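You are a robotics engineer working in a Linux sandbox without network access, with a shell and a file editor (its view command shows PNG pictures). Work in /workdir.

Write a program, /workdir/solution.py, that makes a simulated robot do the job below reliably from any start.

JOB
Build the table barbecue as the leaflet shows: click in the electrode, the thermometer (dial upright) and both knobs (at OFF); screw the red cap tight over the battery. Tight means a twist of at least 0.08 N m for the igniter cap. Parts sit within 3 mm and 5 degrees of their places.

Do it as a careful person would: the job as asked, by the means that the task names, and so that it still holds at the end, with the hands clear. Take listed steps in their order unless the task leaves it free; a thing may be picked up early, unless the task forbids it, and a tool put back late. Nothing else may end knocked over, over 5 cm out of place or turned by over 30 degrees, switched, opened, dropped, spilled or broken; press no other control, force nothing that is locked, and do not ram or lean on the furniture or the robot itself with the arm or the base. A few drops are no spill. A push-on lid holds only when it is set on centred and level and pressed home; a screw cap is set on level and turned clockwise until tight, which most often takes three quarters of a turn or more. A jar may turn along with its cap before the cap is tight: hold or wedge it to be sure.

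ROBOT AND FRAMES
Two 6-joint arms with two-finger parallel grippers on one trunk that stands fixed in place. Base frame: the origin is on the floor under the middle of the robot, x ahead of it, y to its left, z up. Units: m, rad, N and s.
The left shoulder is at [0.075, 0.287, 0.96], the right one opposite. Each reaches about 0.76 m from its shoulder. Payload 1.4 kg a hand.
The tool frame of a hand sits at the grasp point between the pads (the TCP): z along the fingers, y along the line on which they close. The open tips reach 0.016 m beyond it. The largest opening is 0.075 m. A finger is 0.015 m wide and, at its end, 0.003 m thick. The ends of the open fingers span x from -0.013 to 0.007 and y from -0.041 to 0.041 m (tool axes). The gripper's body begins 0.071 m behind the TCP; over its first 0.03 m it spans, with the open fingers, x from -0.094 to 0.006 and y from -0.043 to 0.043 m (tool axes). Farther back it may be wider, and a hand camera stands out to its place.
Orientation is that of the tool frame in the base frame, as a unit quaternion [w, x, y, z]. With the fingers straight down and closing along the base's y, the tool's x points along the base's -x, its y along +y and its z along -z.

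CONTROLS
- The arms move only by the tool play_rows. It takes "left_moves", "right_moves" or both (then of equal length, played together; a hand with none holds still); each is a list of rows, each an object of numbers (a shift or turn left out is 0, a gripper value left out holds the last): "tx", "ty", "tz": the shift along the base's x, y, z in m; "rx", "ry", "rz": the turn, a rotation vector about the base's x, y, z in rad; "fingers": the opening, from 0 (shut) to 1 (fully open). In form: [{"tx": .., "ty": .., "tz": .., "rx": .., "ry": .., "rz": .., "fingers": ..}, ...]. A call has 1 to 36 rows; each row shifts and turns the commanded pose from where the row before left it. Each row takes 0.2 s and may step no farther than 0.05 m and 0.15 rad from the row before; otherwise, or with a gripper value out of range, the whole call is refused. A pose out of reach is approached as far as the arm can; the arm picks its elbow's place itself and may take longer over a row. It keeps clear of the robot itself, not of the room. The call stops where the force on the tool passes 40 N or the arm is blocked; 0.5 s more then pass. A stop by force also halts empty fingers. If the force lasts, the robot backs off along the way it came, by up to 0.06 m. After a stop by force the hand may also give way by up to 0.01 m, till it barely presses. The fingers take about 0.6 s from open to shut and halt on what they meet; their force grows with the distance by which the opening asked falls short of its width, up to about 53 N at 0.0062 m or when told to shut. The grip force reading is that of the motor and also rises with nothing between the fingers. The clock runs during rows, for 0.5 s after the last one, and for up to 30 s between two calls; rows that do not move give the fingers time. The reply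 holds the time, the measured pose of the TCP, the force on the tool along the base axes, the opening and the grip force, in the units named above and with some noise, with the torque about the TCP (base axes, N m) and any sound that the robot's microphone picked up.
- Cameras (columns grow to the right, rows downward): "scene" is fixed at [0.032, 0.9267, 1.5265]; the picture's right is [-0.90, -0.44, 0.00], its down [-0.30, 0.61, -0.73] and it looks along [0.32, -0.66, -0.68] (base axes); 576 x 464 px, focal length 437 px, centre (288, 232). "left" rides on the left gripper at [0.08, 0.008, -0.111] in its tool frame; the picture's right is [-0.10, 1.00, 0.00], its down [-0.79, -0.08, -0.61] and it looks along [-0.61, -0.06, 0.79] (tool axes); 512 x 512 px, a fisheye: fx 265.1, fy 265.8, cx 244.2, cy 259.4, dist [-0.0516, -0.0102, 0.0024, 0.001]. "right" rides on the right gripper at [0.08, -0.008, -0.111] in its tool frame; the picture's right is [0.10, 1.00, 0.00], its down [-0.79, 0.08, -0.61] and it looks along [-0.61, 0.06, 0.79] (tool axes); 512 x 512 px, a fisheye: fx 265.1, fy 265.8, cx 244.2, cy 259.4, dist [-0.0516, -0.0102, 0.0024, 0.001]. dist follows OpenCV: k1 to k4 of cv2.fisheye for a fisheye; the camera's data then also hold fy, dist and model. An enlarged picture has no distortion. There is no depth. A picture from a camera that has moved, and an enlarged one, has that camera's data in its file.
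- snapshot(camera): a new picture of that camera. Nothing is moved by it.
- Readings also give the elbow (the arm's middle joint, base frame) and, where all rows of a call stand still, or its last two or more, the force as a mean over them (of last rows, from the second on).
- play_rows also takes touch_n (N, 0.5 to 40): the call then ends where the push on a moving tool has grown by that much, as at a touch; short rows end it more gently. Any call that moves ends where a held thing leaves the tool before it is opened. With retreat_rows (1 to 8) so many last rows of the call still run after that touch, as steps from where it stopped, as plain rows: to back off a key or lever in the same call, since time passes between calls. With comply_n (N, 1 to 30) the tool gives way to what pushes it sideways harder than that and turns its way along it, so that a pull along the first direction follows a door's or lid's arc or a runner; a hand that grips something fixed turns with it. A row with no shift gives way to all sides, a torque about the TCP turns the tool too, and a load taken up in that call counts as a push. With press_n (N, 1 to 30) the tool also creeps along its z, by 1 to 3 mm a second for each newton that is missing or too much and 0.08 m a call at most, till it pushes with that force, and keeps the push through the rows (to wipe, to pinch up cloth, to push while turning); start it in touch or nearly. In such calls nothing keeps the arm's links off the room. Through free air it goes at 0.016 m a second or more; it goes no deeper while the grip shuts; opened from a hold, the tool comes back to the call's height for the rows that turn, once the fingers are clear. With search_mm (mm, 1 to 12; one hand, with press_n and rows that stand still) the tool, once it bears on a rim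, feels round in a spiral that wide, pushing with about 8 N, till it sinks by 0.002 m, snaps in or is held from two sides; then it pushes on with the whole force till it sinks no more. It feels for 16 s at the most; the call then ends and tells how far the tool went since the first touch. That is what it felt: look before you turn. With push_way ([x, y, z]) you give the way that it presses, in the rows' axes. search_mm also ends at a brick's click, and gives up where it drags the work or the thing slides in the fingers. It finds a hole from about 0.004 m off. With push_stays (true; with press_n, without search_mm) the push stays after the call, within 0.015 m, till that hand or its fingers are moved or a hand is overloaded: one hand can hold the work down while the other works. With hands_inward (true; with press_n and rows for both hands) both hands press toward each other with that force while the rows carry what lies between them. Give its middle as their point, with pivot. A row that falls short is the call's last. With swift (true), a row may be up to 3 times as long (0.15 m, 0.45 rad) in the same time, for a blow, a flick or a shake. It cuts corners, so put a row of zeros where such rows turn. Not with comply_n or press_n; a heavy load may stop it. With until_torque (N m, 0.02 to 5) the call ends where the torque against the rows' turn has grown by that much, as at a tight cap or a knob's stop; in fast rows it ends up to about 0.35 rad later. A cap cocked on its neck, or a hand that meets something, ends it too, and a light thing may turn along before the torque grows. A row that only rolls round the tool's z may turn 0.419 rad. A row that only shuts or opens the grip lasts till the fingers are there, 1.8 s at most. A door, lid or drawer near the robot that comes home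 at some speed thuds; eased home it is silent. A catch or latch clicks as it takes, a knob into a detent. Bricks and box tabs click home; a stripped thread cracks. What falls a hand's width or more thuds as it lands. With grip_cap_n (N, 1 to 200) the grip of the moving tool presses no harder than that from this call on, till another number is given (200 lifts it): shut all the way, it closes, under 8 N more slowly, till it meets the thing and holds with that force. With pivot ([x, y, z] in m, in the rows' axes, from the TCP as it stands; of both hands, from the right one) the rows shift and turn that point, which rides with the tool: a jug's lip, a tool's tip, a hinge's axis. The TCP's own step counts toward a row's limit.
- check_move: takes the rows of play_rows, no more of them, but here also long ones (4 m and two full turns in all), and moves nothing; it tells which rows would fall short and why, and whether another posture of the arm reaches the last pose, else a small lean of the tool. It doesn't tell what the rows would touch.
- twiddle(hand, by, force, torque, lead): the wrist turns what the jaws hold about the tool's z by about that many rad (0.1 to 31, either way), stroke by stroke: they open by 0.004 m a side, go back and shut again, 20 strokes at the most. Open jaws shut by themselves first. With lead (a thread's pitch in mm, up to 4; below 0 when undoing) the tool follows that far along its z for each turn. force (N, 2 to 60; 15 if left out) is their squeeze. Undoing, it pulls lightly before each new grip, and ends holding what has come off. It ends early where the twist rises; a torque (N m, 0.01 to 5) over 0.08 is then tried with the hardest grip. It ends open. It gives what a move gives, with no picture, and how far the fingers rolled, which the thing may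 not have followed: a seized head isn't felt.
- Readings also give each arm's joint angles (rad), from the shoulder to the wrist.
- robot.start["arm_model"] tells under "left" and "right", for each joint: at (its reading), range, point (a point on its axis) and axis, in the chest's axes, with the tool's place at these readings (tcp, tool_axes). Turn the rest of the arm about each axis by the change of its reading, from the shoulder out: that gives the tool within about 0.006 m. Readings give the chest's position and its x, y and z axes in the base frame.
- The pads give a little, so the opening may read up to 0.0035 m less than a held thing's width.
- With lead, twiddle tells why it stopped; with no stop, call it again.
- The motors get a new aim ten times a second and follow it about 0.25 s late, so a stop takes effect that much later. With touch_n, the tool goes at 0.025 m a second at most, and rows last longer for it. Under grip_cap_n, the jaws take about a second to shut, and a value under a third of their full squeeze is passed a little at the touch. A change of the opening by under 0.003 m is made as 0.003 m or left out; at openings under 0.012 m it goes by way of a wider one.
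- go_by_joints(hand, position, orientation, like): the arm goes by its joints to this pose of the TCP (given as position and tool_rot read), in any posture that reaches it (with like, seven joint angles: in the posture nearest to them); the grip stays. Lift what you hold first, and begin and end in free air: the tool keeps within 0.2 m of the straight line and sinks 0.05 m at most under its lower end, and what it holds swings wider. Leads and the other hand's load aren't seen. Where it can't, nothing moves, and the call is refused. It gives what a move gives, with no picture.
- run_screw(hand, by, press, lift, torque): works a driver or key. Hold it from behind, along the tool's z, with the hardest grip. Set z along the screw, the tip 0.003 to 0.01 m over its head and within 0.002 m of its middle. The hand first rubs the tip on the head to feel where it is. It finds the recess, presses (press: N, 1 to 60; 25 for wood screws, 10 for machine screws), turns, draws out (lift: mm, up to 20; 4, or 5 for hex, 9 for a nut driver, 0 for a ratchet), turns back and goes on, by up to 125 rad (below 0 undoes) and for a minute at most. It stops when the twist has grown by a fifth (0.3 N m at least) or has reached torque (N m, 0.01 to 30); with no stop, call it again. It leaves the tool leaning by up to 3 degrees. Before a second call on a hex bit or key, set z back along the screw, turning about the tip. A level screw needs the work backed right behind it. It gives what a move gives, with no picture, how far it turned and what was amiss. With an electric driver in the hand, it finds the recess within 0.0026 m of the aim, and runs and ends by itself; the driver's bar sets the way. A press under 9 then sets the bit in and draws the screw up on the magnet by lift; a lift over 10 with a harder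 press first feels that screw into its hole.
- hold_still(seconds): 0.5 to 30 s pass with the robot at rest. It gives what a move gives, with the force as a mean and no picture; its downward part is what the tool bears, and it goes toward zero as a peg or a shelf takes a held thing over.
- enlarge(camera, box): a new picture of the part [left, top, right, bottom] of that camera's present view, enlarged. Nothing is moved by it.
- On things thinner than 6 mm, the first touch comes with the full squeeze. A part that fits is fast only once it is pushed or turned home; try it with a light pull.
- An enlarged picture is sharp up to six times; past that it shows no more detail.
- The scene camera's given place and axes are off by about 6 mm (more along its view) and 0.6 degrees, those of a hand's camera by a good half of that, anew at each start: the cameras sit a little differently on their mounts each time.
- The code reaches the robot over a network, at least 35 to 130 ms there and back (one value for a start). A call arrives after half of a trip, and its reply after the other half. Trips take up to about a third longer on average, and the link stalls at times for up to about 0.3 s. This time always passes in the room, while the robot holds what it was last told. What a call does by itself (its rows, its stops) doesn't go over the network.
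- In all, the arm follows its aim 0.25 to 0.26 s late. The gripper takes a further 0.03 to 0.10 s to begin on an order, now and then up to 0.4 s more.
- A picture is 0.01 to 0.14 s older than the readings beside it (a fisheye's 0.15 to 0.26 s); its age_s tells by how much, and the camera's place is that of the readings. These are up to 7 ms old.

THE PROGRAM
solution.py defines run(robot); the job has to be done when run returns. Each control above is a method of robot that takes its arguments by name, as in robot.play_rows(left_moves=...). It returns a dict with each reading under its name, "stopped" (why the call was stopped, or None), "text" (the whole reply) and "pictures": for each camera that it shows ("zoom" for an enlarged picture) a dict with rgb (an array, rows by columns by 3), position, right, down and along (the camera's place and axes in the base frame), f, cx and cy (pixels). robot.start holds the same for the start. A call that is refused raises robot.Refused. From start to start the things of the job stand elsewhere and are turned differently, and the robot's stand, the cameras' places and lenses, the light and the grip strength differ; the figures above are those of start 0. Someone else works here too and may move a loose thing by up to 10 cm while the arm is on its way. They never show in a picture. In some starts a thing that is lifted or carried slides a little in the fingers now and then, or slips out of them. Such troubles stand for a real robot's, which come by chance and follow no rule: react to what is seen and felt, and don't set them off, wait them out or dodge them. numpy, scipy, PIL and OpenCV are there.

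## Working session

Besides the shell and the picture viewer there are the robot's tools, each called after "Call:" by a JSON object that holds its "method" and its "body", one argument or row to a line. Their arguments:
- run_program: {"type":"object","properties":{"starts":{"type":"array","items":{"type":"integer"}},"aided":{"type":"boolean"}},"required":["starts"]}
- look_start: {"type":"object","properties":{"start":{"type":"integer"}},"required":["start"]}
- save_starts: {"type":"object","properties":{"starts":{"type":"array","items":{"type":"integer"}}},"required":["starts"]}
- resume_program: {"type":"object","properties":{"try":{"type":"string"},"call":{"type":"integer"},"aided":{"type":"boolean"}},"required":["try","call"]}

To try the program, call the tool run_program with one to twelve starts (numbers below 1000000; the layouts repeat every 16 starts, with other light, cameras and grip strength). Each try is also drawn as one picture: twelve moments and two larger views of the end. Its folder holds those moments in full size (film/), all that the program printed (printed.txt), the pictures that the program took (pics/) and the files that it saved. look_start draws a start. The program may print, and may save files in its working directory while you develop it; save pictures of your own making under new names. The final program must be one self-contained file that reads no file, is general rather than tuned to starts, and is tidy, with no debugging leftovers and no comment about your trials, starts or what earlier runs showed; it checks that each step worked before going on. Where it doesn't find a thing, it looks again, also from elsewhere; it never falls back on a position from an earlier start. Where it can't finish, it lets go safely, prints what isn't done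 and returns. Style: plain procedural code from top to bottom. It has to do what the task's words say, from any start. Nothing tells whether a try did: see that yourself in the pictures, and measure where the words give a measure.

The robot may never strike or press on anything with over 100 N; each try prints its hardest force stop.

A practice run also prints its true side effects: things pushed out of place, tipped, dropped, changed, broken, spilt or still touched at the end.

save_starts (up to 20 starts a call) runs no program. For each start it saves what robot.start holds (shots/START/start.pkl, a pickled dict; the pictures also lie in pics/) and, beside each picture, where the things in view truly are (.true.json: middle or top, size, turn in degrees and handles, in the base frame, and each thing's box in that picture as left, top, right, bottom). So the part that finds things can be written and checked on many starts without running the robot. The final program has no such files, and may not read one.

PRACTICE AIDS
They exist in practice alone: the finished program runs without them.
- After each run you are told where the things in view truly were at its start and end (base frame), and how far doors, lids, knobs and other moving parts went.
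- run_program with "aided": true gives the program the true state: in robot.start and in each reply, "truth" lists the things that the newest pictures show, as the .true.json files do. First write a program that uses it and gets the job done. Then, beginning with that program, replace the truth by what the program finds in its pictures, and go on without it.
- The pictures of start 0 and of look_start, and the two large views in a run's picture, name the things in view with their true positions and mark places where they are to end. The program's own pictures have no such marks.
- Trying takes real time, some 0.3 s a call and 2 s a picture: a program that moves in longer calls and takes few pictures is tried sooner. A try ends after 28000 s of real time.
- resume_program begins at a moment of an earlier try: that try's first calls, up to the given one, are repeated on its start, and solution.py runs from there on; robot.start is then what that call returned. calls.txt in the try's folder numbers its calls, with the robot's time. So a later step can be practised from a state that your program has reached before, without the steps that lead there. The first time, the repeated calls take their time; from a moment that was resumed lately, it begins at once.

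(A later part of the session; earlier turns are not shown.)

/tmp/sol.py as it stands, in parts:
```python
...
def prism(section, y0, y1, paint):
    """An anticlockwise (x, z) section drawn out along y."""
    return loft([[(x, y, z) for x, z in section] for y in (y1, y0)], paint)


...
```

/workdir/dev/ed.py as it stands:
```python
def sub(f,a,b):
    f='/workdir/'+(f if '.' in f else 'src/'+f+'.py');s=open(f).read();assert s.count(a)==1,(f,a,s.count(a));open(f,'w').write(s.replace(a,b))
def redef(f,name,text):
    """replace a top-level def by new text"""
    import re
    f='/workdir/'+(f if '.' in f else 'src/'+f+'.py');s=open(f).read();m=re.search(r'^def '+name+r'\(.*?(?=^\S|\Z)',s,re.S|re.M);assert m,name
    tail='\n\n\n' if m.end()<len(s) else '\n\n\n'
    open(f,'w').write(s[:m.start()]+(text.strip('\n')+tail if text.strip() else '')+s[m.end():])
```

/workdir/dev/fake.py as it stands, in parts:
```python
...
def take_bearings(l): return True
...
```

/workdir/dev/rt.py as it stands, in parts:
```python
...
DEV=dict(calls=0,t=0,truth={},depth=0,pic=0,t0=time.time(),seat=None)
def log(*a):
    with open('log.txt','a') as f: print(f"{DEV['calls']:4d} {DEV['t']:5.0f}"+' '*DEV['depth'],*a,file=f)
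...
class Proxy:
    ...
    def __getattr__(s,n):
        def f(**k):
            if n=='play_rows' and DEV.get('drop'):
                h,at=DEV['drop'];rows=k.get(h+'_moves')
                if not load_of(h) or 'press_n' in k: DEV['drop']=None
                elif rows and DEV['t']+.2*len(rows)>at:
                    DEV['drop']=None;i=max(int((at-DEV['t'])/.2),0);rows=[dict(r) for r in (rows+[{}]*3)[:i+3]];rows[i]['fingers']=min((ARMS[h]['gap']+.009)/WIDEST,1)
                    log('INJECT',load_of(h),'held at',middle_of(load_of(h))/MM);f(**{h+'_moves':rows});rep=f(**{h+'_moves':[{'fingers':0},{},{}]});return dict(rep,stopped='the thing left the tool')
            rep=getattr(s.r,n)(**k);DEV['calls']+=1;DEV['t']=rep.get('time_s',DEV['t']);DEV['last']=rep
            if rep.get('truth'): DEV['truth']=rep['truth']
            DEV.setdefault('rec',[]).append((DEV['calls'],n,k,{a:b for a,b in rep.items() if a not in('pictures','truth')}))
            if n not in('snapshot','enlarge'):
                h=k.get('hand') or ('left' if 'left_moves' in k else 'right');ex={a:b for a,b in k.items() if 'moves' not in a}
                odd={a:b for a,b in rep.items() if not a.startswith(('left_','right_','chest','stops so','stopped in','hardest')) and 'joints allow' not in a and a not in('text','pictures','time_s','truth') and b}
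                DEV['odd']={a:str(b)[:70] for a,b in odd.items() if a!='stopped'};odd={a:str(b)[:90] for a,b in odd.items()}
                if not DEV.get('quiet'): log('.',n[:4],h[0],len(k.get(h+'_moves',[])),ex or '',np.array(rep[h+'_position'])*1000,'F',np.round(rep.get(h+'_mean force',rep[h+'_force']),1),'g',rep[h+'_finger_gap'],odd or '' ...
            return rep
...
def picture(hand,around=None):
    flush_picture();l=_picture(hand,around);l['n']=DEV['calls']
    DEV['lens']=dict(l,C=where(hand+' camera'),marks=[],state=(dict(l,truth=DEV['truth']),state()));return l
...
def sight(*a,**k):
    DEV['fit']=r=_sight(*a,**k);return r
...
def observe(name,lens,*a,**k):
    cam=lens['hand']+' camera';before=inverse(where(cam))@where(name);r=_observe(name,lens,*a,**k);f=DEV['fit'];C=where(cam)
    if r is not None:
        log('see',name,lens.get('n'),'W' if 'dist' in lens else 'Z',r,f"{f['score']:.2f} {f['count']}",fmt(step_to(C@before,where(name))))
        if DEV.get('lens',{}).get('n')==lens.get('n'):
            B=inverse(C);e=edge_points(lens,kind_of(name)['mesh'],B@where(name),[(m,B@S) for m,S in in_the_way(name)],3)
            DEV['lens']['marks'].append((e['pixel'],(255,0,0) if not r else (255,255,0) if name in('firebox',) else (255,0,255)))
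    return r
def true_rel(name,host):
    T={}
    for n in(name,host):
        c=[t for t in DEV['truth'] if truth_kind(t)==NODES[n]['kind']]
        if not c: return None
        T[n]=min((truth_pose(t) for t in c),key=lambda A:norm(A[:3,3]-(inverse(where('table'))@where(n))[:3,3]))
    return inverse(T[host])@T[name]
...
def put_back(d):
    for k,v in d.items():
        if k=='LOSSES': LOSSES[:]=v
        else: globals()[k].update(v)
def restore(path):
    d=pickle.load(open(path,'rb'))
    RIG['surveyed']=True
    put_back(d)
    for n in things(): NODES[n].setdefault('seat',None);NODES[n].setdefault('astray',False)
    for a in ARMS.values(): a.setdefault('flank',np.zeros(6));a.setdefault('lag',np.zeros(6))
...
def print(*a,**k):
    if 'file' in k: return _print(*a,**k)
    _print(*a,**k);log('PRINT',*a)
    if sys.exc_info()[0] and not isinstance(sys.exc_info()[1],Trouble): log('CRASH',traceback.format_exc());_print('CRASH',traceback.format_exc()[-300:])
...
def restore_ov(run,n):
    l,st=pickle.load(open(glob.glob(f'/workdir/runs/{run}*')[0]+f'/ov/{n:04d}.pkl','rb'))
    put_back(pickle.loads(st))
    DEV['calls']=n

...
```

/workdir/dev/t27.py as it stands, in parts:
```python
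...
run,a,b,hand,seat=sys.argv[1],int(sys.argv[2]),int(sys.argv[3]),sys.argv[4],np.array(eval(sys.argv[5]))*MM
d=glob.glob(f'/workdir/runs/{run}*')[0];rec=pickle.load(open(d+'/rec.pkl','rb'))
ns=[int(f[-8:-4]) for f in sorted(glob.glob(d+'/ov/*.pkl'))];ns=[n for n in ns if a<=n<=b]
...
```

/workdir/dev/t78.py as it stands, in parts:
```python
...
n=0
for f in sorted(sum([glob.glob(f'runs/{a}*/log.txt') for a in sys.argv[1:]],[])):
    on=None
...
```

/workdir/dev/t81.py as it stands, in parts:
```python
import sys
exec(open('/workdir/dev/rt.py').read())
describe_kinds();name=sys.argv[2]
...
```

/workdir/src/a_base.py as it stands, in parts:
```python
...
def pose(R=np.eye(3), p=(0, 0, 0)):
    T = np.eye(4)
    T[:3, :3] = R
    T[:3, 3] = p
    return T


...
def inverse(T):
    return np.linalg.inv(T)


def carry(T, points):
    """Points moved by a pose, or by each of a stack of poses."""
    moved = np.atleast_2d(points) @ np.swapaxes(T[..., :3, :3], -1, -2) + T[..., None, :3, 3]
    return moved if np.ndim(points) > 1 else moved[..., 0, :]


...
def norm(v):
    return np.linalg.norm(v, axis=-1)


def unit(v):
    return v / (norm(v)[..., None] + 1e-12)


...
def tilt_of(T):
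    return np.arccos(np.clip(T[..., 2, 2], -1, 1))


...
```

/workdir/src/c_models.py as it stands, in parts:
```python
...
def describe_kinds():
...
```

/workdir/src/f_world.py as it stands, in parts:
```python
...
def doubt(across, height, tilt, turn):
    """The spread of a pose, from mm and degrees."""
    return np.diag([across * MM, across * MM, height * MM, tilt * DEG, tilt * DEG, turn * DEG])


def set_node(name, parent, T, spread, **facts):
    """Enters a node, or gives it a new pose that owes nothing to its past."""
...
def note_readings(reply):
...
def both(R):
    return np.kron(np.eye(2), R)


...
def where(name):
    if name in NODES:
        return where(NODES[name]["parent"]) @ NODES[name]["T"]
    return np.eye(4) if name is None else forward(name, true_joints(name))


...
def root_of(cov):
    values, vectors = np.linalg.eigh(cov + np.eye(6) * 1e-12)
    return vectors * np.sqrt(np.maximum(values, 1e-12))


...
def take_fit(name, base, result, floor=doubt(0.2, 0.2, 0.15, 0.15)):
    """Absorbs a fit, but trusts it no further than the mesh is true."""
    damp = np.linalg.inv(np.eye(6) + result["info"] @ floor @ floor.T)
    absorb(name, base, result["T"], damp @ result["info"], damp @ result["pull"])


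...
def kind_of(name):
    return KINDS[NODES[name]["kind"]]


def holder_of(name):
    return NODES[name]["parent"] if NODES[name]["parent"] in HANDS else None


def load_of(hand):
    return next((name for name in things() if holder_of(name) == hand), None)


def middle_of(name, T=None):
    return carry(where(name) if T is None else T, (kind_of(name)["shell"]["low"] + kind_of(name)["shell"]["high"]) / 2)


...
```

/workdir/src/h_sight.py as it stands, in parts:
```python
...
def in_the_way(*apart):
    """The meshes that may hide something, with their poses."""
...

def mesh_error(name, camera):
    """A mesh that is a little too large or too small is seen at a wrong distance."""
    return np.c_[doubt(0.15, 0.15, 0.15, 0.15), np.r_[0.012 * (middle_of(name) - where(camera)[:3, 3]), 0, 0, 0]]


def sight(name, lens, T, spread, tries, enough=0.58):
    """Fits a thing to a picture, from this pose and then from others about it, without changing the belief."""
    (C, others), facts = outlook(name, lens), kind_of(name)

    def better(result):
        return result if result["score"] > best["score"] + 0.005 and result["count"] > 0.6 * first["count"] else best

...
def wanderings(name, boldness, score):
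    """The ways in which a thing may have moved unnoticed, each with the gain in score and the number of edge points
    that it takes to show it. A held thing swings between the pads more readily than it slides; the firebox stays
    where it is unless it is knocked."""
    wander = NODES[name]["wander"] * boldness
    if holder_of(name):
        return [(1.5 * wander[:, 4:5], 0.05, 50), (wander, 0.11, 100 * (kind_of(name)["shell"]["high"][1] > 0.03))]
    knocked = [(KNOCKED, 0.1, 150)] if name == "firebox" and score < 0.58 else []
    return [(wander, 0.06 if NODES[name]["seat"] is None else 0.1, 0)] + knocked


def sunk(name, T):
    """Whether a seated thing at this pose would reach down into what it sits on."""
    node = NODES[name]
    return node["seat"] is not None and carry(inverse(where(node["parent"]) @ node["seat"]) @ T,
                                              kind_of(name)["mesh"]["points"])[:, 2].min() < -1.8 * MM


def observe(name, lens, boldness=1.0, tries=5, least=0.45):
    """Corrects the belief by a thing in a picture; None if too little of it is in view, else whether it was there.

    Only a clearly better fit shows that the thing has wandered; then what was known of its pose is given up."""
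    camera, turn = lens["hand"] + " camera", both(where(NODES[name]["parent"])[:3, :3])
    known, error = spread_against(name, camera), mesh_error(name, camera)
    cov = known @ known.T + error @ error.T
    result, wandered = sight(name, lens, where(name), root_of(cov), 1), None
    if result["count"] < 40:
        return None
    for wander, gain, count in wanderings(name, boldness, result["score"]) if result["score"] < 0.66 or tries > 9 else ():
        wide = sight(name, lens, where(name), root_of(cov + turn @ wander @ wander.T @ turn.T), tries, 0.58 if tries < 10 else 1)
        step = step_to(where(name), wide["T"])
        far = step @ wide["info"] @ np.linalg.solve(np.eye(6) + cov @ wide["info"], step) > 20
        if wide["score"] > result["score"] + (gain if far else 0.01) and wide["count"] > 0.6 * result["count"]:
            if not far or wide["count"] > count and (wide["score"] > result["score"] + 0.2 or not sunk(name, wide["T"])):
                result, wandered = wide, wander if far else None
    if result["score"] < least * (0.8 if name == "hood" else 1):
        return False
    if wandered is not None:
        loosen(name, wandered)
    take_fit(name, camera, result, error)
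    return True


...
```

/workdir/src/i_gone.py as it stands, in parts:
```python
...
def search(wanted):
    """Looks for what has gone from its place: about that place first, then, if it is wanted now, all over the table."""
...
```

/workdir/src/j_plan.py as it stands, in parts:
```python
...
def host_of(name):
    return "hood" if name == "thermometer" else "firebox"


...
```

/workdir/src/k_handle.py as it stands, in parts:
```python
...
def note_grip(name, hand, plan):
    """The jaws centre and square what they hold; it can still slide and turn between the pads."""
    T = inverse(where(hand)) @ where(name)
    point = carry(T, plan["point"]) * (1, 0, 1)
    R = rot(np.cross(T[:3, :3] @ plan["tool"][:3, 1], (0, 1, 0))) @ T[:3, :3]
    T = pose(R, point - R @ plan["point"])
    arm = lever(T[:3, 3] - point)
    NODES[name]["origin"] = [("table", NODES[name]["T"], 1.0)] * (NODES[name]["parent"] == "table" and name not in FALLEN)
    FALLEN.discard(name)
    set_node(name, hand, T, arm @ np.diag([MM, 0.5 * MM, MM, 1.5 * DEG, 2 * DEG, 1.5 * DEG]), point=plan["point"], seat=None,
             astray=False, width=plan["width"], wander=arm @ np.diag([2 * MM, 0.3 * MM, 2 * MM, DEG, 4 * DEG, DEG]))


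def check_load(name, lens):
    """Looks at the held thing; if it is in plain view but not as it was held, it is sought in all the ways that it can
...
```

View /workdir/v/a.png

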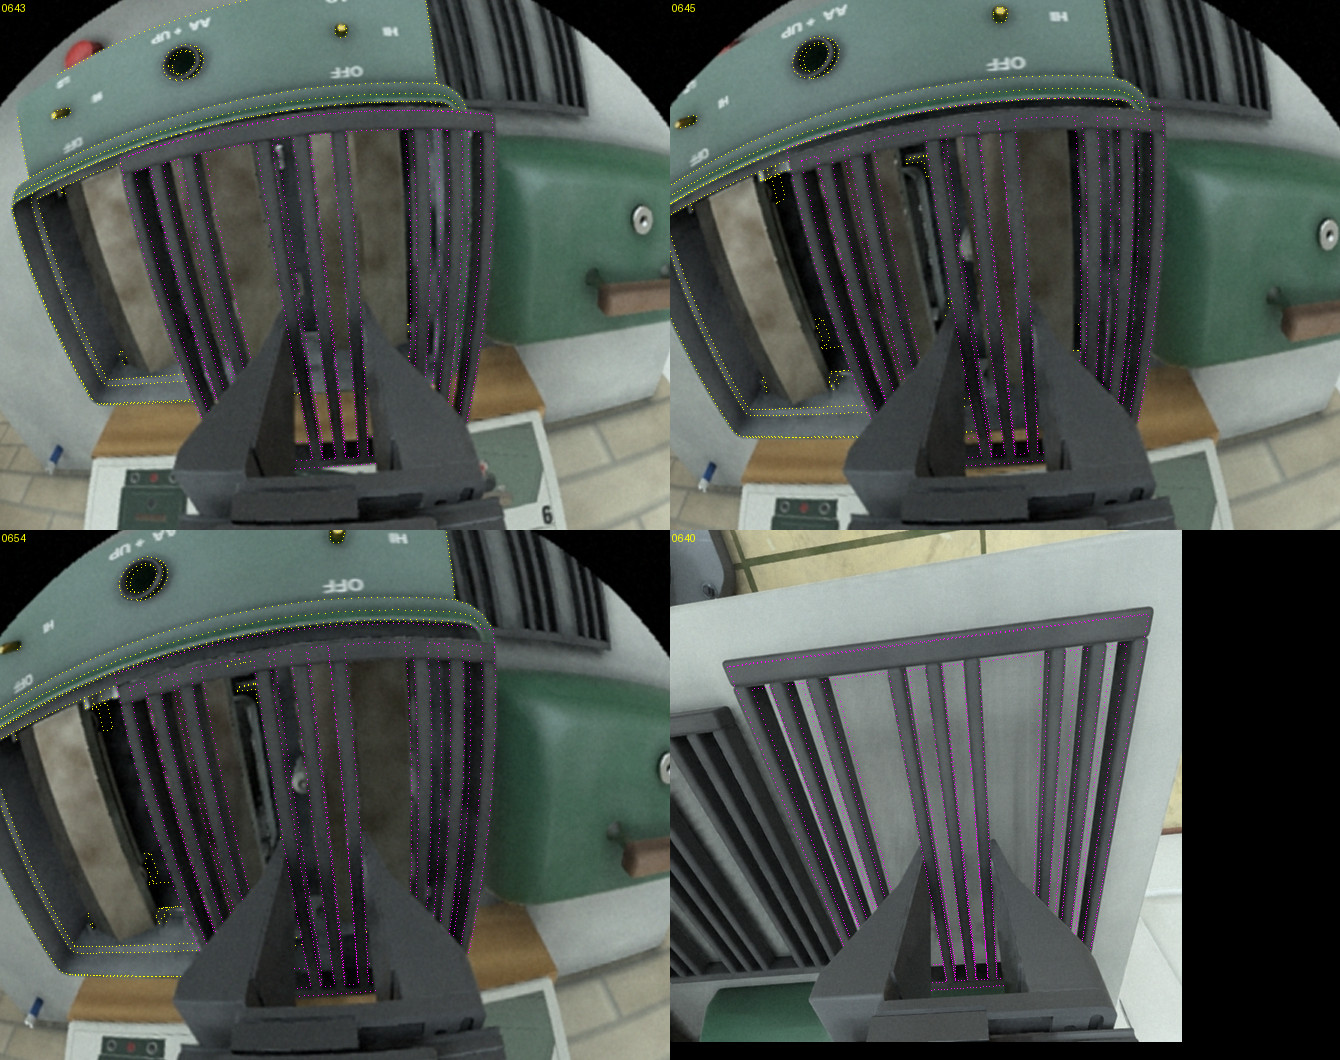

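```bash
cd /workdir && cat > dev/t82.py <<'E'
# free fits of held part and firebox in the same wide picture against the truth: depth bias per kind
import sys,re
exec(open('/workdir/dev/rt.py').read())
describe_kinds();log=lambda *a:0
out=[]
for run in sys.argv[2:]:
    L=open(run+'/log.txt').read().splitlines();last={}
    for i,s in enumerate(L):
        m=re.search(r'see (cup|burner \d|tent \d|grate \d|hood|knob \d|battery|cap) (\d+) W True',s)
        if m and i+1<len(L) and 'SEAT' in L[i+1]: last.setdefault(m[1],[]).append(int(m[2]))
    for name,ns in last.items():
        for n in ns[1:4]:
            l,st=pickle.load(open(run+f'/ov/{n:04d}.pkl','rb'));put_back(pickle.loads(st));DEV['truth']=l['truth']
            T=true_rel(name,'firebox')
            if T is None or tilt_of(T)>2*DEG: continue
            take_bearings(l);F=where('firebox');B=inverse(F);cam=(B@where(l['hand']+' camera'))[:3,3]
            bel=B@where(name);start=pose(bel[:3,:3],T[:3,3])
            W=mesh_error(name,l['hand']+' camera');W=np.c_[W[:,-1:]*2.5,doubt(.8,.8,.5,.5)]
            r=sight(name,l,F@start,root_of(W@W.T),4,1);got=B@r['T'];mid=lambda S:middle_of(name,S)
            v=mid(start)-cam;e=mid(got)-mid(start)
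            out.append((run[5:],name,n,l['hand'],r['score'],e@unit(v)/norm(v),e/MM,(mid(bel)-mid(start))/MM))
pickle.dump(out,open(sys.argv[1],'wb'))
E
(python dev/t82.py /tmp/a.pkl runs/049_start* runs/048_start* runs/046_start52 & python dev/t82.py /tmp/b.pkl runs/050_start* runs/051_start* ; wait) 2>&1 | tail; python - <<'E'
import pickle,numpy as np
np.set_printoptions(precision=1,suppress=True,linewidth=170)
o=pickle.load(open('/tmp/a.pkl','rb'))+pickle.load(open('/tmp/b.pkl','rb'))
kinds=['cup','burner','tent','grate','hood','knob','battery','cap'];print(' '*12,*[f'{k:>7}' for k in kinds])
for r in sorted({x[0] for x in o}):
    print(r,*[f"{100*np.median(v):7.1f}" if len(v:=[x[5] for x in o if x[0]==r and x[1].startswith(k)]) else '       ' for k in kinds])
for k in kinds:
    v=[x for x in o if x[1].startswith(k)]
    if v: print(k,len(v),'bias %% %.1f sd %.1f'%(100*np.median([x[5] for x in v]),100*np.std([x[5] for x in v])),'score %.2f'%np.median([x[4] for x in v]),'belief rms',np.sqrt(np.mean([x[7]**2 for x in v],0)),'mean',np.mean([x[7] for x in v],0))
E
```

```text
                 cup  burner    tent   grate    hood    knob battery     cap
046_start52     1.6     0.5    -2.0    -0.0     1.1     0.6    -3.9    -1.7
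048_start58     0.2     0.3    -1.4    -0.5     0.3     0.5    -2.1     1.0
048_start59     1.1     0.5    -1.3    -1.0    -0.1    -0.9             0.9
049_start57     0.3     0.8    -1.4    -0.4     0.6     0.4     0.0     1.0
049_start61    -0.1     0.6    -0.7    -0.5    -1.0    -1.2    -3.0     1.1
049_start62     0.1    -0.1    -1.8    -1.0    -0.3     0.6    -2.8    -2.3
049_start63     0.6     1.3    -0.7    -0.0     0.2     0.1    -3.2     0.7
050_start64     1.1     0.9    -1.4     0.7    -0.9    -0.3     2.0     1.1
050_start65    -0.2     0.3    -1.0     0.0    -0.7     0.9     0.8     1.1
050_start66    -1.2     1.0    -0.2     0.0     0.8    -0.5    -3.6     1.0
050_start67             0.5    -1.1    -0.2    -1.7     0.4    -4.2     1.3
051_start60     0.9     1.2    -1.1    -1.5     0.5     0.1     2.4     1.3
051_start70     1.7     0.7    -1.4    -1.2     0.9    -0.2     0.8     0.6
051_start71     0.2     0.5    -1.4    -0.5    -0.7     2.3    -1.1     1.9
051_start72    -1.3     0.8    -0.2     0.5    -1.2     0.5    -0.4     0.7
cup 41 bias % 0.3 sd 1.3 score 0.70 belief rms [0.6 1.  1.4] mean [ 0.2  0.7 -1. ]
burner 86 bias % 0.7 sd 0.8 score 0.64 belief rms [0.6 1.2 0.9] mean [0.3 0.7 0.1]
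tent 112 bias % -1.1 sd 1.0 score 0.64 belief rms [0.5 0.9 1.2] mean [0.1 0.4 0.6]
grate 89 bias % -0.3 sd 0.8 score 0.54 belief rms [0.5 1.1 1.4] mean [0.3 0.3 0.3]
hood 43 bias % -0.0 sd 1.2 score 0.56 belief rms [1.1 1.6 2.7] mean [0.5 1.3 1.9]
knob 72 bias % 0.5 sd 1.5 score 0.66 belief rms [0.9 1.3 0.9] mean [0.3 1.1 0.6]
battery 26 bias % -1.3 sd 2.3 score 0.73 belief rms [1.3 0.9 0.9] mean [0.3 0.3 0.2]
cap 34 bias % 1.0 sd 1.4 score 0.83 belief rms [0.7 0.6 1.2] mean [ 0.1  0.1 -0.8]
```

```bash
cd /workdir && grep -n -i -A14 "def grate\|GRATE" src/c_models.py | head -70; sed -n 1,95p src/d_fit.py
```

```text
114:def grate_pieces():
115-    ends = [block(0, s * 76.3, 62, 3.2, 0, 13, "iron") for s in (-1, 1)]
116-    bars = [block(x, 0, 2.4, 73.1, 0.8, 12.8, "iron") for x in (-59.7, -48.4, -37, -11.4, 0, 11.4, 37, 48.4, 59.7)]
117-    top_lit = [PAINT_NUMBER["shade"]] * 5 + [PAINT_NUMBER["iron"]]
118-    shadows = [block(x, 0, 12, 75, 0.9, 1, "iron") for x in (-48.4, 0, 48.4)]
119-    groups = [block(x, 0, 13.8, 73.1, 0, 13, "iron") for x in (-48.4, 0, 48.4)]
120-    return [(points, faces, top_lit) for points, faces, _ in ends + bars] + shadows, ends + groups
121-
122-
123-def knob_pieces():
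124-    """The white mark points along +y."""
125-    return ([lathe([(18, 0), (18, 4.5), (14.6, 5.5), (15, 21.9)], "black", sides=32),
126-             block(0, 7, 1.8, 6.1, 23.6, 23.7, "white")], [lathe([(18, 0), (18, 24)], "black", sides=12)])
127-
128-
--
231:        grate=part(grate_pieces(), 2, grips(along(10, 8, 1) + [((x, 0, 8), 3) for x in (-48.4, 48.4)], [90], LEANS, 6.5, 27.6),
232-                   15, 50),
233-        knob=part(knob_pieces(), 1, grips([((0, 0, 16), 0)], AROUND, range(-40, 41, 10), 7, 30), 14, 50),
234-        battery=part(battery_pieces(), ROUND, grips([((0, 0, 44), 0)], [0], range(-40, 66, 5), 5.5, 14)
235-                     + grips([((0, 0, 30), 0)], ALONG, LEANS, 5.5, 14, 90), 16, 25, (upright, lying(90, 7, 25))),
236-        cap=part(cap_pieces(), ROUND, grips([((0, 0, 16), 0)], [0], LEANS, 8, 30), 14, 20),
237-        hood=part(hood_pieces(), 1, grips(handle, ALONG, range(-60, 61, 5), 12, 19.6)
238-                  + grips(handle, ALONG, LEANS, 12, 23, roll=40, price=2), 20, 50),
239-        thermometer=part(thermometer_pieces(), ROUND, grips(dial, [0], range(-60, 76, 5), 6, 40)
240-                         + grips(dial, ALONG, range(-25, 16, 5), 7, 40, 90, price=1)
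241-                         + grips(dial, [0], LEANS, 4.8, 40, 180), 14, 30,
242-                         (lying(52, 0.9), lying(90, 20, 30), lying(180, 36))))
243:    KINDS["grate"]["echoes"] = [shift(s * x, s * y, 0) for x, y in MM * np.array([(48.4, 0), (11.4, 0), (4.8, 0), (0, 6.4)])
244-                                for s in (1, -1)]
245-    KINDS["tent"]["echoes"] = [shift(0, y * MM, 0) for y in (-18, -9, 9, 18)]
246-
247-
# ---------------------------------------------------------------- fitting meshes to pictures


def project(lens, X):
    """Pixels of points that are given in the camera's axes."""
    if "dist" not in lens:
        return X[..., :2] / np.maximum(X[..., 2:], 1e-4) * lens["f"] + (lens["cx"], lens["cy"])
    r = np.hypot(X[..., 0], X[..., 1]) + 1e-12
    t = np.arctan2(r, X[..., 2])
    bent = t * np.polyval(list(lens["dist"])[::-1] + [1], t * t)
    return X[..., :2] * (bent / r)[..., None] * (lens["f"], lens["fy"]) + (lens["cx"], lens["cy"])


def rays(lens, pixels):
    """Unit directions, in the camera's axes, of these pixels."""
    v = (np.asarray(pixels, float) - (lens["cx"], lens["cy"])) / (lens["f"], lens.get("fy", lens["f"]))
    if "dist" not in lens:
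        return unit(np.concatenate([v, np.ones_like(v[..., :1])], -1))
    bent = norm(v) + 1e-12
    t = bent
    for _ in range(8):
        t = bent / np.polyval(list(lens["dist"])[::-1] + [1], np.minimum(t * t, 2))
    return np.concatenate([v * (np.sin(t) / bent)[..., None], np.cos(t)[..., None]], -1)


def in_picture(lens, pixels, border=4):
    height, width = lens["rgb"].shape[:2]
    inside = ((pixels > border) & (pixels < (width - border, height - border))).all(-1)
    if "dist" in lens:
        inside &= norm(pixels - (lens["cx"], lens["cy"])) < 1.0 * lens["f"] - border
    return inside


def sample(image, pixels):
    at = (pixels - 0.5).astype(np.float32)
    return cv2.remap(image, at[..., 0], at[..., 1], cv2.INTER_LINEAR, borderMode=cv2.BORDER_REPLICATE)


def first_hits(directions, bodies):
    """Distance, paint, normal and body number of what each ray meets first; bodies are (mesh, pose in the camera)."""
    count = len(directions)
    depth, paint, normal, body = np.full(count, 9.0), np.zeros(count, int), np.zeros((count, 3)), np.full(count, -1)
    d = directions.astype(np.float32)
    for number, (mesh, T) in enumerate(bodies):
        points = carry(T, mesh["points"])
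        middle = (points.max(0) + points.min(0)) / 2
        ratio = norm(points - middle).max() / norm(middle)
        near = np.flatnonzero(d @ unit(middle) > (np.sqrt(1 - ratio ** 2) if ratio < 1 else -1))
        if not len(near):
            continue
        normals = mesh["normals"] @ T[:3, :3].T
        corners = points[mesh["faces"]]
        offset = (normals * corners[:, 0]).sum(1)
        front = np.flatnonzero(offset < 0)
        corners = unit(corners[front])
        centre = unit(corners.sum(1))
        spread = (corners * centre[:, None]).sum(2).min(1)
        ray, face = np.nonzero(d[near] @ centre.T.astype(np.float32) > (spread - 1e-6).astype(np.float32))
        ray = near[ray]
        walls = np.cross(corners, np.roll(corners, -1, 1))
        inside = (np.einsum("ij,ikj->ik", directions[ray], walls[face]) <= 1e-12).all(1)
        ray, face = ray[inside], front[face[inside]]
        far = offset[face] / np.minimum((directions[ray] * normals[face]).sum(1), -1e-9)
        order = np.argsort(-far)
        order = order[far[order] < depth[ray[order]]]
        ray, face = ray[order], face[order]
        depth[ray], paint[ray], normal[ray], body[ray] = far[order], mesh["paint"][face], normals[face], number
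    return depth, paint, normal, body


def edge_points(lens, mesh, T, others, spacing):
    """Points on the visible edges of a mesh at pose T in the camera, with the step in tone expected across them."""
    X = carry(T, mesh["points"])
    facing = ((mesh["normals"] @ T[:3, :3].T) * X[mesh["faces"][:, 0]]).sum(1) < 0
    a, b, f, g = mesh["edges"].T
    edge = np.flatnonzero((facing[f] != facing[g]) | (mesh["marked"] & facing[f]))
    A, B = X[a[edge]], X[b[edge]]
    length = np.r_[0, np.cumsum(norm(unit(A) - unit(B)) * lens["f"])]
    at = np.arange(spacing / 2, length[-1], spacing)
    k = np.searchsorted(length, at) - 1
    share = (at - length[k]) / (length[k + 1] - length[k])
    P = A[k] + share[:, None] * (B[k] - A[k])
    pixel = project(lens, P)
    keep = in_picture(lens, pixel) & (P[:, 2] > 0.01)
    k, share, P, pixel = k[keep], share[keep], P[keep], pixel[keep]
    along = unit(project(lens, P + 1e-4 * unit(B[k] - A[k])) - pixel)
    across = along[:, ::-1] * (-1, 1)
    directions = np.vstack([unit(P), rays(lens, pixel - 1.2 * across), rays(lens, pixel + 1.2 * across)])
    depth, paint, normal, body = (np.split(v, 3) for v in first_hits(directions, [(mesh, T)] + others))
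    far = norm(P)
    seen = depth[0] > far - 0.6 * MM
    for side in (1, 2):
        seen &= (body[side] <= 0) | (depth[side] > far - 3 * MM)
    seen &= (paint[1] != paint[2]) | ((normal[1] * normal[2]).sum(1) < 0.9) | (abs(depth[1] - depth[2]) > 3 * MM)
    step = PAINT_TONES[paint[2]] - PAINT_TONES[paint[1]]
```

```bash
cd /workdir && cat > dev/t83.py <<'E'
# passive replay of held parts from lifting to seating: believed against true, picture by picture
import sys,re
exec(open('/workdir/dev/rt.py').read())
describe_kinds();log=lambda *a:0
exec(open(sys.argv[1]).read());out=[]
def sequences(run):
    L=open(run+'/log.txt').read().splitlines();seq=None
    for i,s in enumerate(L):
        m=re.search(r'SAVE took (.*) real',s)
        if m: 
            name=m[1];first=[int(x[1]) for t in L[max(i-8,0):i] if (x:=re.search(r'see '+name+r' (\d+) Z',t))][-1:];seq=(name,first,[]) if first else None
        if seq and (m:=re.search(r'see '+seq[0]+r' (\d+) [WZ]',s)) and int(m[1]) not in seq[1]: seq[1].append(int(m[1]))
        if seq and re.search(r'MAKE_FAST|SET_DOWN|TROUBLE',s):
            if len(seq[1])>2: yield seq[:2]
            seq=None
for run in sys.argv[4:]:
    run=glob.glob(f'runs/{run}*')[0];rec={c:(n,r) for c,n,k,r in pickle.load(open(run+'/rec.pkl','rb'))}
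    for name,ns in sequences(run):
        if not re.match(sys.argv[3],name): continue
        errs=[];at=None
        for n in ns[:9]:
            l,st=pickle.load(open(run+f'/ov/{n:04d}.pkl','rb'));DEV['truth']=l['truth']
            if at is None: put_back(pickle.loads(st));prepare(name)
            else:
                for c in range(at,n):
                    if rec[c][0] not in('snapshot','enlarge'): note_readings(rec[c][1])
            if at and 'dist' in l: take_bearings(l) if name!='thermometer' else observe('hood',l)
            try: check_load(name,l)
            except Trouble: errs.append([np.nan]*4);break
            T=true_rel(name,host_of(name))
            if at and T is not None:
                Bl=inverse(where(host_of(name)))@where(name);e=(Bl[:3,3]-T[:3,3])/MM
                if tilt_of(T)>1.5*DEG: e[2]=(carry(Bl,kind_of(name)['mesh']['points'])[:,2].min()-T[2,3])/MM
                errs.append(np.r_[e,(tilt_of(Bl)-tilt_of(T))/DEG])
            at=n
        if errs: out.append((run[5:],name,ns[0],np.array(errs)))
pickle.dump(out,open(sys.argv[2],'wb'))
E
cat > dev/t84.py <<'E'
import pickle,numpy as np,sys
np.set_printoptions(precision=1,suppress=True,linewidth=200)
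V={v:{x[:3]:x[3] for k in 'ab' for x in pickle.load(open(f'/tmp/{v}{k}.pkl','rb'))} for v in sys.argv[1:]}
keys=list(V[sys.argv[1]])
for k in keys:
    es=[V[v].get(k) for v in V]
    if any(e is None or not (abs(e[1:,:3]).max(initial=0)<2.6) for e in es): print(*k,*['| '+' '.join('%4.1f'%x for x in e[-1])+' max %.1f'%np.nanmax(abs(e[1:,:3]),initial=0) if e is not None else '| -' for e in es])
for v in V:
    for kind in ['cup','burner','tent','grate','hood','knob','battery','cap','elec','therm']:
        e=[x[1:] for k,x in V[v].items() if k[1].startswith(kind)]
        if e: e=np.vstack(e);print(v,kind,len(e),'rms',np.round(np.sqrt(np.nanmean(e**2,0)),2).tolist(),'mean',np.nanmean(e,0),'over 2.5:',(np.hypot(e[:,0],e[:,1])>2.5).sum(),(abs(e[:,2])>3).sum())
E
cat > dev/bench.sh <<'E'
# bench.sh variant kinds
python dev/t83.py dev/var/$1.py /tmp/$1a.pkl "$2" 051_start70 051_start60 050_start64 049_start57 046_start52 049_start62 &
python dev/t83.py dev/var/$1.py /tmp/$1b.pkl "$2" 051_start71 051_start72 050_start65 048_start59 049_start63 050_start67; wait
E
mkdir -p dev/var; echo 'def prepare(n): pass' > dev/var/old.py; time sh dev/bench.sh old "tent|grate" 2>&1 | tail; python dev/t84.py old
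```

```text
051_start70 tent 2 470 | -0.3  1.4  9.4 -3.7 max 9.6
051_start70 grate 2 758 |  0.7 -0.6  2.7  0.4 max 6.3
051_start60 grate 1 640 |  0.5 -4.2  1.8  0.4 max 4.6
049_start57 tent 1 399 | -1.0  3.3  0.6  0.4 max 3.3
049_start57 tent 2 472 | -0.9  0.3  1.0  0.2 max 2.6
049_start57 tent 2 568 |  0.4  1.2  7.3 -2.8 max 7.3
048_start59 grate 1 583 |  0.3 -0.3  0.4  0.7 max 7.0
050_start67 tent 1 804 |  0.1 -0.5  2.9  0.5 max 2.9
old tent 176 rms [0.6, 0.93, 1.87, 0.84] mean [0.2 0.3 1.1 0.3] over 2.5: 3 10
old grate 78 rms [0.59, 1.87, 1.64, 0.59] mean [ 0.3 -0.8  0.5  0.5] over 2.5: 12 6
real	6m36.002s
user	13m3.513s
sys	0m1.828s
```

```bash
cd /workdir && grep -n "mesh_error\|\" camera\"" src/*.py | grep -v "^src/h_sight" ; grep -n -A12 "def tent_pieces" src/c_models.py; grep -n -B1 -A16 "^def lose" src/i_find.py; grep -n "tent=" -A2 src/c_models.py
```

```text
src/f_world.py:198:        set_node(hand + " camera", hand, arm["mount"], doubt(3.5, 3.5, 0.35, 0.35))
src/i_find.py:38:    camera = lens["hand"] + " camera"
src/i_find.py:56:        marks = picture_tones(lens) - NODES[lens["hand"] + " camera"]["tone"].astype(np.float32)
src/i_find.py:73:        corners = carry(inverse(where(lens["hand"] + " camera")) @ T, mesh["points"])[mesh["faces"]]
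src/i_find.py:84:    C, (height, width) = where(lens["hand"] + " camera"), lens["rgb"].shape[:2]
src/i_find.py:141:    facts, C, fallen = KINDS[kind_name], where(lens["hand"] + " camera"), news is not None
src/i_find.py:233:    T = inverse(where(lens["hand"] + " camera")) @ T
src/i_find.py:245:    camera = lens["hand"] + " camera"
src/i_find.py:250:    spread = np.c_[slant, doubt(2 + 12 * size_of(kind_name), 0.5 + leaning / 4, leaning, 4), mesh_error(name, camera)]
src/i_find.py:293:    camera = lens["hand"] + " camera"
src/i_find.py:305:            take_fit(name, camera, best, mesh_error(name, camera))
src/i_find.py:354:    return points[unit(points - where(hand + " camera")[:3, 3]) @ where(hand)[:3, :3] @ GAZE > 0.72]
src/i_find.py:370:        offset = carry(inverse(where(hand + " camera")), middle_of(name))
src/i_find.py:392:    lens, camera = look_about(hand), hand + " camera"
src/k_handle.py:166:    take_fit(name, hand + " camera", best, mesh_error(name, hand + " camera"))
106:def tent_pieces():
107-    roof = [(0, 22), (-25, 9.6), (-25, 0), (-22.5, 0), (-22.5, 7), (0, 18.5), (22.5, 7), (22.5, 0), (25, 0), (25, 9.6)]
108-    points, faces, paint = prism(roof, -74, 74, "brown")
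109-    ends = np.array([(0, 1, 4, 5), (1, 2, 3, 4), (5, 6, 9, 0), (6, 7, 8, 9)])
110-    faces = np.vstack([faces[:10], ends[:, ::-1], ends + 10])
111-    return [(points, faces, paint[:1] * len(faces))], [prism(roof[:3] + roof[-2:], -74, 74, "brown")]
112-
113-
114-def grate_pieces():
115-    ends = [block(0, s * 76.3, 62, 3.2, 0, 13, "iron") for s in (-1, 1)]
116-    bars = [block(x, 0, 2.4, 73.1, 0.8, 12.8, "iron") for x in (-59.7, -48.4, -37, -11.4, 0, 11.4, 37, 48.4, 59.7)]
117-    top_lit = [PAINT_NUMBER["shade"]] * 5 + [PAINT_NUMBER["iron"]]
118-    shadows = [block(x, 0, 12, 75, 0.9, 1, "iron") for x in (-48.4, 0, 48.4)]
272-
273:def lose(name, fallen=False):
274-    """Gives up what was known of a thing, but for the place about which to look for it. What is lost again and again
275-    may lie any way up."""
276-    LOST[name] = middle_of(name) * (1, 1, 0) + (table_height() + 0.02) * UP
277-    LOSSES.append((name, LOST[name]))
278-    if fallen or times_lost(name) > 1 and name != "rack":
279-        FALLEN.add(name)
280-    forget(name)
281-
282-
283-def forget_overlaps(name):
284-    """A cup or a thermometer that seems to reach into a thing that has just been found was a glint on it."""
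285-    for faint in {"cup", "thermometer"} & set(things()) - {name} if name != "rack" else ():
286-        dots = carry(where(faint), kind_of(faint)["shell"]["dots"])
287-        if NODES[faint]["parent"] == "table" and clearance(dots, [(kind_of(name)["shell"], where(name))]) < -4 * MM:
288-            forget(faint)
289-
230:        tent=part(tent_pieces(), 2, grips(along(68, 6, 4.1, 11), [90], LEANS, 4.8, 50), 14, 25),
231-        grate=part(grate_pieces(), 2, grips(along(10, 8, 1) + [((x, 0, 8), 3) for x in (-48.4, 48.4)], [90], LEANS, 6.5, 27.6),
232-                   15, 50),
```

```bash
cd /workdir && cat > /tmp/e.py <<'E'
exec(open('/workdir/dev/ed.py').read())
redef('h_sight','outlook','''
def camera_on(name, lens):
    """The frame from which a thing is seen in a picture. For what the hand itself holds that is a little off the camera:
    the distance at which the thing seems to be is wrong by the same amount as long as the grip lasts."""
    return lens["hand"] + (" grip camera" if holder_of(name) == lens["hand"] else " camera")


def outlook(name, lens):
    """Where a picture was taken from and what may hide a thing in it; for a picture that was kept, as it was then."""
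    return lens.get("outlook") or (where(camera_on(name, lens)), in_the_way(name))
''')
redef('h_sight','mesh_error','''
def mesh_error(name, camera):
    """A mesh that is a little too large or too small is seen at a wrong distance."""
    share = 0.005 if camera.endswith("grip camera") else 0.012
    return np.c_[doubt(0.15, 0.15, 0.15, 0.15), np.r_[share * (middle_of(name) - where(camera)[:3, 3]), 0, 0, 0]]


def set_grip_camera(name, hand):
    offset = carry(inverse(where(hand + " camera")), middle_of(name))
    set_node(hand + " grip camera", hand + " camera", np.eye(4), np.r_[0.011 * offset, 0, 0, 0][:, None])
''')
sub('h_sight','''A held thing swings between the pads more readily than it slides; the firebox stays
    where it is unless it is knocked."""
    wander = NODES[name]["wander"] * boldness
    if holder_of(name):
        return [(1.5 * wander[:, 4:5], 0.05, 50), (wander, 0.11, 100 * (kind_of(name)["shell"]["high"][1] > 0.03))]
''','''A held thing swings between the pads, or slides up or down, more readily than it moves
    in any other way; the firebox stays where it is unless it is knocked."""
    wander = NODES[name]["wander"] * boldness
    if holder_of(name):
        slide = np.r_[4 * MM * where(holder_of(name))[2, :3] * (1, 0.2, 1), 0, 0, 0]
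        count = 100 * (kind_of(name)["shell"]["high"][1] > 0.03)
        return [(1.5 * wander[:, 4:5], 0.05, 50), (np.c_[slide, 0.4 * wander], 0.07, max(count, 50)), (wander, 0.13, count)]
''')
sub('h_sight','''camera, turn = lens["hand"] + " camera", both(''','''camera, turn = camera_on(name, lens), both(''')
sub('h_sight','''    result, wandered = sight(name, lens, where(name), root_of(cov), 1), None
    if result["count"] < 40:
        return None
''','''    result, wandered, price = sight(name, lens, where(name), root_of(cov), 1), None, 0.0
    if result["count"] < 40:
        return None
''')
sub('h_sight','''        if wide["score"] > result["score"] + (gain if far else 0.01) and wide["count"] > 0.6 * result["count"]:
            if not far or wide["count"] > count and (wide["score"] > result["score"] + 0.2 or not sunk(name, wide["T"])):
                result, wandered = wide, wander if far else None
    if result["score"] < least * (0.8 if name == "hood" else 1):
''','''        if wide["score"] - (gain if far else 0.01) > result["score"] - price and wide["count"] > 0.6 * result["count"]:
            if not far or wide["count"] > count and (wide["score"] > result["score"] + 0.2 or not sunk(name, wide["T"])):
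                result, wandered, price = (wide, wander, gain) if far else (wide, None, 0.0)
    if result["score"] < least * (0.8 if name == "hood" or holder_of(name) and NODES[name]["kind"] == "grate" else 1):
''')
sub('k_handle','''wander=arm @ np.diag([2 * MM, 0.3 * MM, 2 * MM, DEG, 4 * DEG, DEG]))
''','''wander=arm @ np.diag([2 * MM, 0.3 * MM, 2 * MM, DEG, 4 * DEG, DEG]))
    set_grip_camera(name, hand)
''')
sub('k_handle','''take_fit(name, hand + " camera", best, mesh_error(name, hand + " camera"))''','''take_fit(name, camera_on(name, lens), best, mesh_error(name, camera_on(name, lens)))''')
sub('c_models','''roof = [(0, 22), (-25, 9.6), (-25, 0), (-22.5, 0), (-22.5, 7), (0, 18.5), (22.5, 7), (22.5, 0), (25, 0), (25, 9.6)]
    points, faces, paint = prism(roof, -74, 74, "brown")''','''roof = [(0, 22.2), (-25.2, 9.7), (-25.2, 0), (-22.7, 0), (-22.7, 7), (0, 18.7), (22.7, 7), (22.7, 0), (25.2, 0), (25.2, 9.7)]
    points, faces, paint = prism(roof, -74.5, 74.5, "brown")''')
sub('c_models','''[prism(roof[:3] + roof[-2:], -74, 74, "brown")]''','''[prism(roof[:3] + roof[-2:], -74.5, 74.5, "brown")]''')
E
python /tmp/e.py; grep -n "sight(" src/*.py | grep -v "^src/h_sight"; grep -n -A10 "^def forget(" src/i_find.py; echo 'def prepare(n): set_grip_camera(n,holder_of(n))' > dev/var/new.py; time sh dev/bench.sh new "tent|grate" 2>&1 | tail; python dev/t84.py old new
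```

```text
src/i_find.py:252:    result = sight(name, lens, T, spread, 12 if norm(slant[3]) > DEG else 3, 0.62)
src/i_find.py:257:        result = sight(name, lens, T, 0.5 * spread + np.outer(np.r_[0, 0, 0, T[:3, 2]], np.r_[0, 0, 0, T[:3, 2]]) * 2 * DEG, 1)
src/i_gone.py:47:        result = sight(name, sharpest(name, T, view), T, root_of(cov + floor), 2, 0.62)
src/i_gone.py:53:        result = sight(name, lens, T, BETWEEN_VIEWS, 1)
src/k_handle.py:60:    kept, flipped = (sight(name, lens, where(name) @ T, doubt(2, 1, 0.3, 3), 3, 1)["score"] for T in (np.eye(4), flip))
src/k_handle.py:162:    best = max((sight(name, lens, T, spread, 1) for T in swings), key=lambda result: result["score"] * min(result["count"], 80))
264:def forget(name):
265-    NODES[name].pop("kind", None)
266-    NODES[name]["parent"] = "table"
267-
268-
269-def times_lost(name):
270-    return sum(thing == name for thing, _ in LOSSES)
271-
272-
273-def lose(name, fallen=False):
274-    """Gives up what was known of a thing, but for the place about which to look for it. What is lost again and again
    if at is None: put_back(pickle.loads(st));prepare(name)
                                              ~~~~~~~^^^^^^
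  File "<string>", line 1, in prepare
  File "/workdir/src/h_sight.py", line 52, in set_grip_camera
    set_node(hand + " grip camera", hand + " camera", np.eye(4), np.r_[0.011 * offset, 0, 0, 0][:, None])
    ~~~~~~~~^^^^^^^^^^^^^^^^^^^^^^^^^^^^^^^^^^^^^^^^^^^^^^^^^^^^^^^^^^^^^^^^^^^^^^^^^^^^^^^^^^^^^^^^^^^^^
  File "/workdir/src/f_world.py", line 33, in set_node
    BELIEF["cov"][places] = 0
    ~~~~~~~~~~~~~^^^^^^^^
IndexError: index 168 is out of bounds for axis 0 with size 168
real	0m7.377s
user	0m14.342s
sys	0m0.195s
Traceback (most recent call last):
  File "/workdir/dev/t84.py", line 3, in <module>
    V={v:{x[:3]:x[3] for k in 'ab' for x in pickle.load(open(f'/tmp/{v}{k}.pkl','rb'))} for v in sys.argv[1:]}
                                                        ~~~~^^^^^^^^^^^^^^^^^^^^^^^^^
FileNotFoundError: [Errno 2] No such file or directory: '/tmp/newa.pkl'
```

```bash
cd /workdir && python - <<'E'
exec(open('/workdir/dev/ed.py').read())
sub('dev/rt.py',"""        if k=='LOSSES': LOSSES[:]=v
        else: globals()[k].update(v)
""","""        if k=='LOSSES': LOSSES[:]=v
        else:
            if k=='NODES': NODES.clear()
            globals()[k].update(v)
    for h in HANDS:
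        if load_of(h) and h+' grip camera' not in NODES: set_grip_camera(load_of(h),h)
""")
E
time sh dev/bench.sh new "tent|grate" 2>&1 | tail; python dev/t84.py old new
```

```text
051_start70 tent 2 470 | -0.3  1.4  9.4 -3.7 max 9.6 | -0.3  0.2  7.1 -2.9 max 7.1
051_start70 grate 2 758 |  0.7 -0.6  2.7  0.4 max 6.3 |  1.0 -1.1 -1.2  0.6 max 1.8
051_start60 tent 3 572 | -0.2  1.8  1.9  0.3 max 2.2 | -0.1  3.3  0.6  0.4 max 3.4
051_start60 grate 1 640 |  0.5 -4.2  1.8  0.4 max 4.6 |  0.7 -1.0 -1.8  1.6 max 2.3
049_start57 tent 1 399 | -1.0  3.3  0.6  0.4 max 3.3 | -1.0  3.3  0.1  0.5 max 3.3
049_start57 tent 2 472 | -0.9  0.3  1.0  0.2 max 2.6 | -0.8  1.3 -0.3  0.3 max 2.0
049_start57 tent 3 525 | -0.3  2.1  0.6  1.0 max 2.1 | -0.3  2.9 -0.4  1.0 max 2.9
049_start57 tent 2 568 |  0.4  1.2  7.3 -2.8 max 7.3 |  0.3  0.7  9.1 -3.9 max 9.1
046_start52 tent 1 754 |  0.2 -0.2  0.9  0.5 max 2.1 |  0.3 -5.1  0.2  2.4 max 5.1
048_start59 grate 1 583 |  0.3 -0.3  0.4  0.7 max 7.0 |  0.3 -0.3  0.2  0.5 max 3.0
049_start63 tent 3 475 | -0.9 -0.8  1.6  0.3 max 2.2 | -0.9 -0.2  1.1  0.4 max 2.8
050_start67 tent 1 804 |  0.1 -0.5  2.9  0.5 max 2.9 |  0.2  0.6  2.0  0.5 max 2.0
old tent 176 rms [0.6, 0.93, 1.87, 0.84] mean [0.2 0.3 1.1 0.3] over 2.5: 3 10
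old grate 78 rms [0.59, 1.87, 1.64, 0.59] mean [ 0.3 -0.8  0.5  0.5] over 2.5: 12 6
new tent 176 rms [0.61, 1.27, 1.4, 0.71] mean [0.2 0.7 0.5 0.3] over 2.5: 10 9
new grate 78 rms [0.62, 0.91, 1.19, 0.55] mean [ 0.3 -0.1 -0.4  0.4] over 2.5: 0 1
real	8m18.406s
user	16m26.489s
sys	0m1.676s
```

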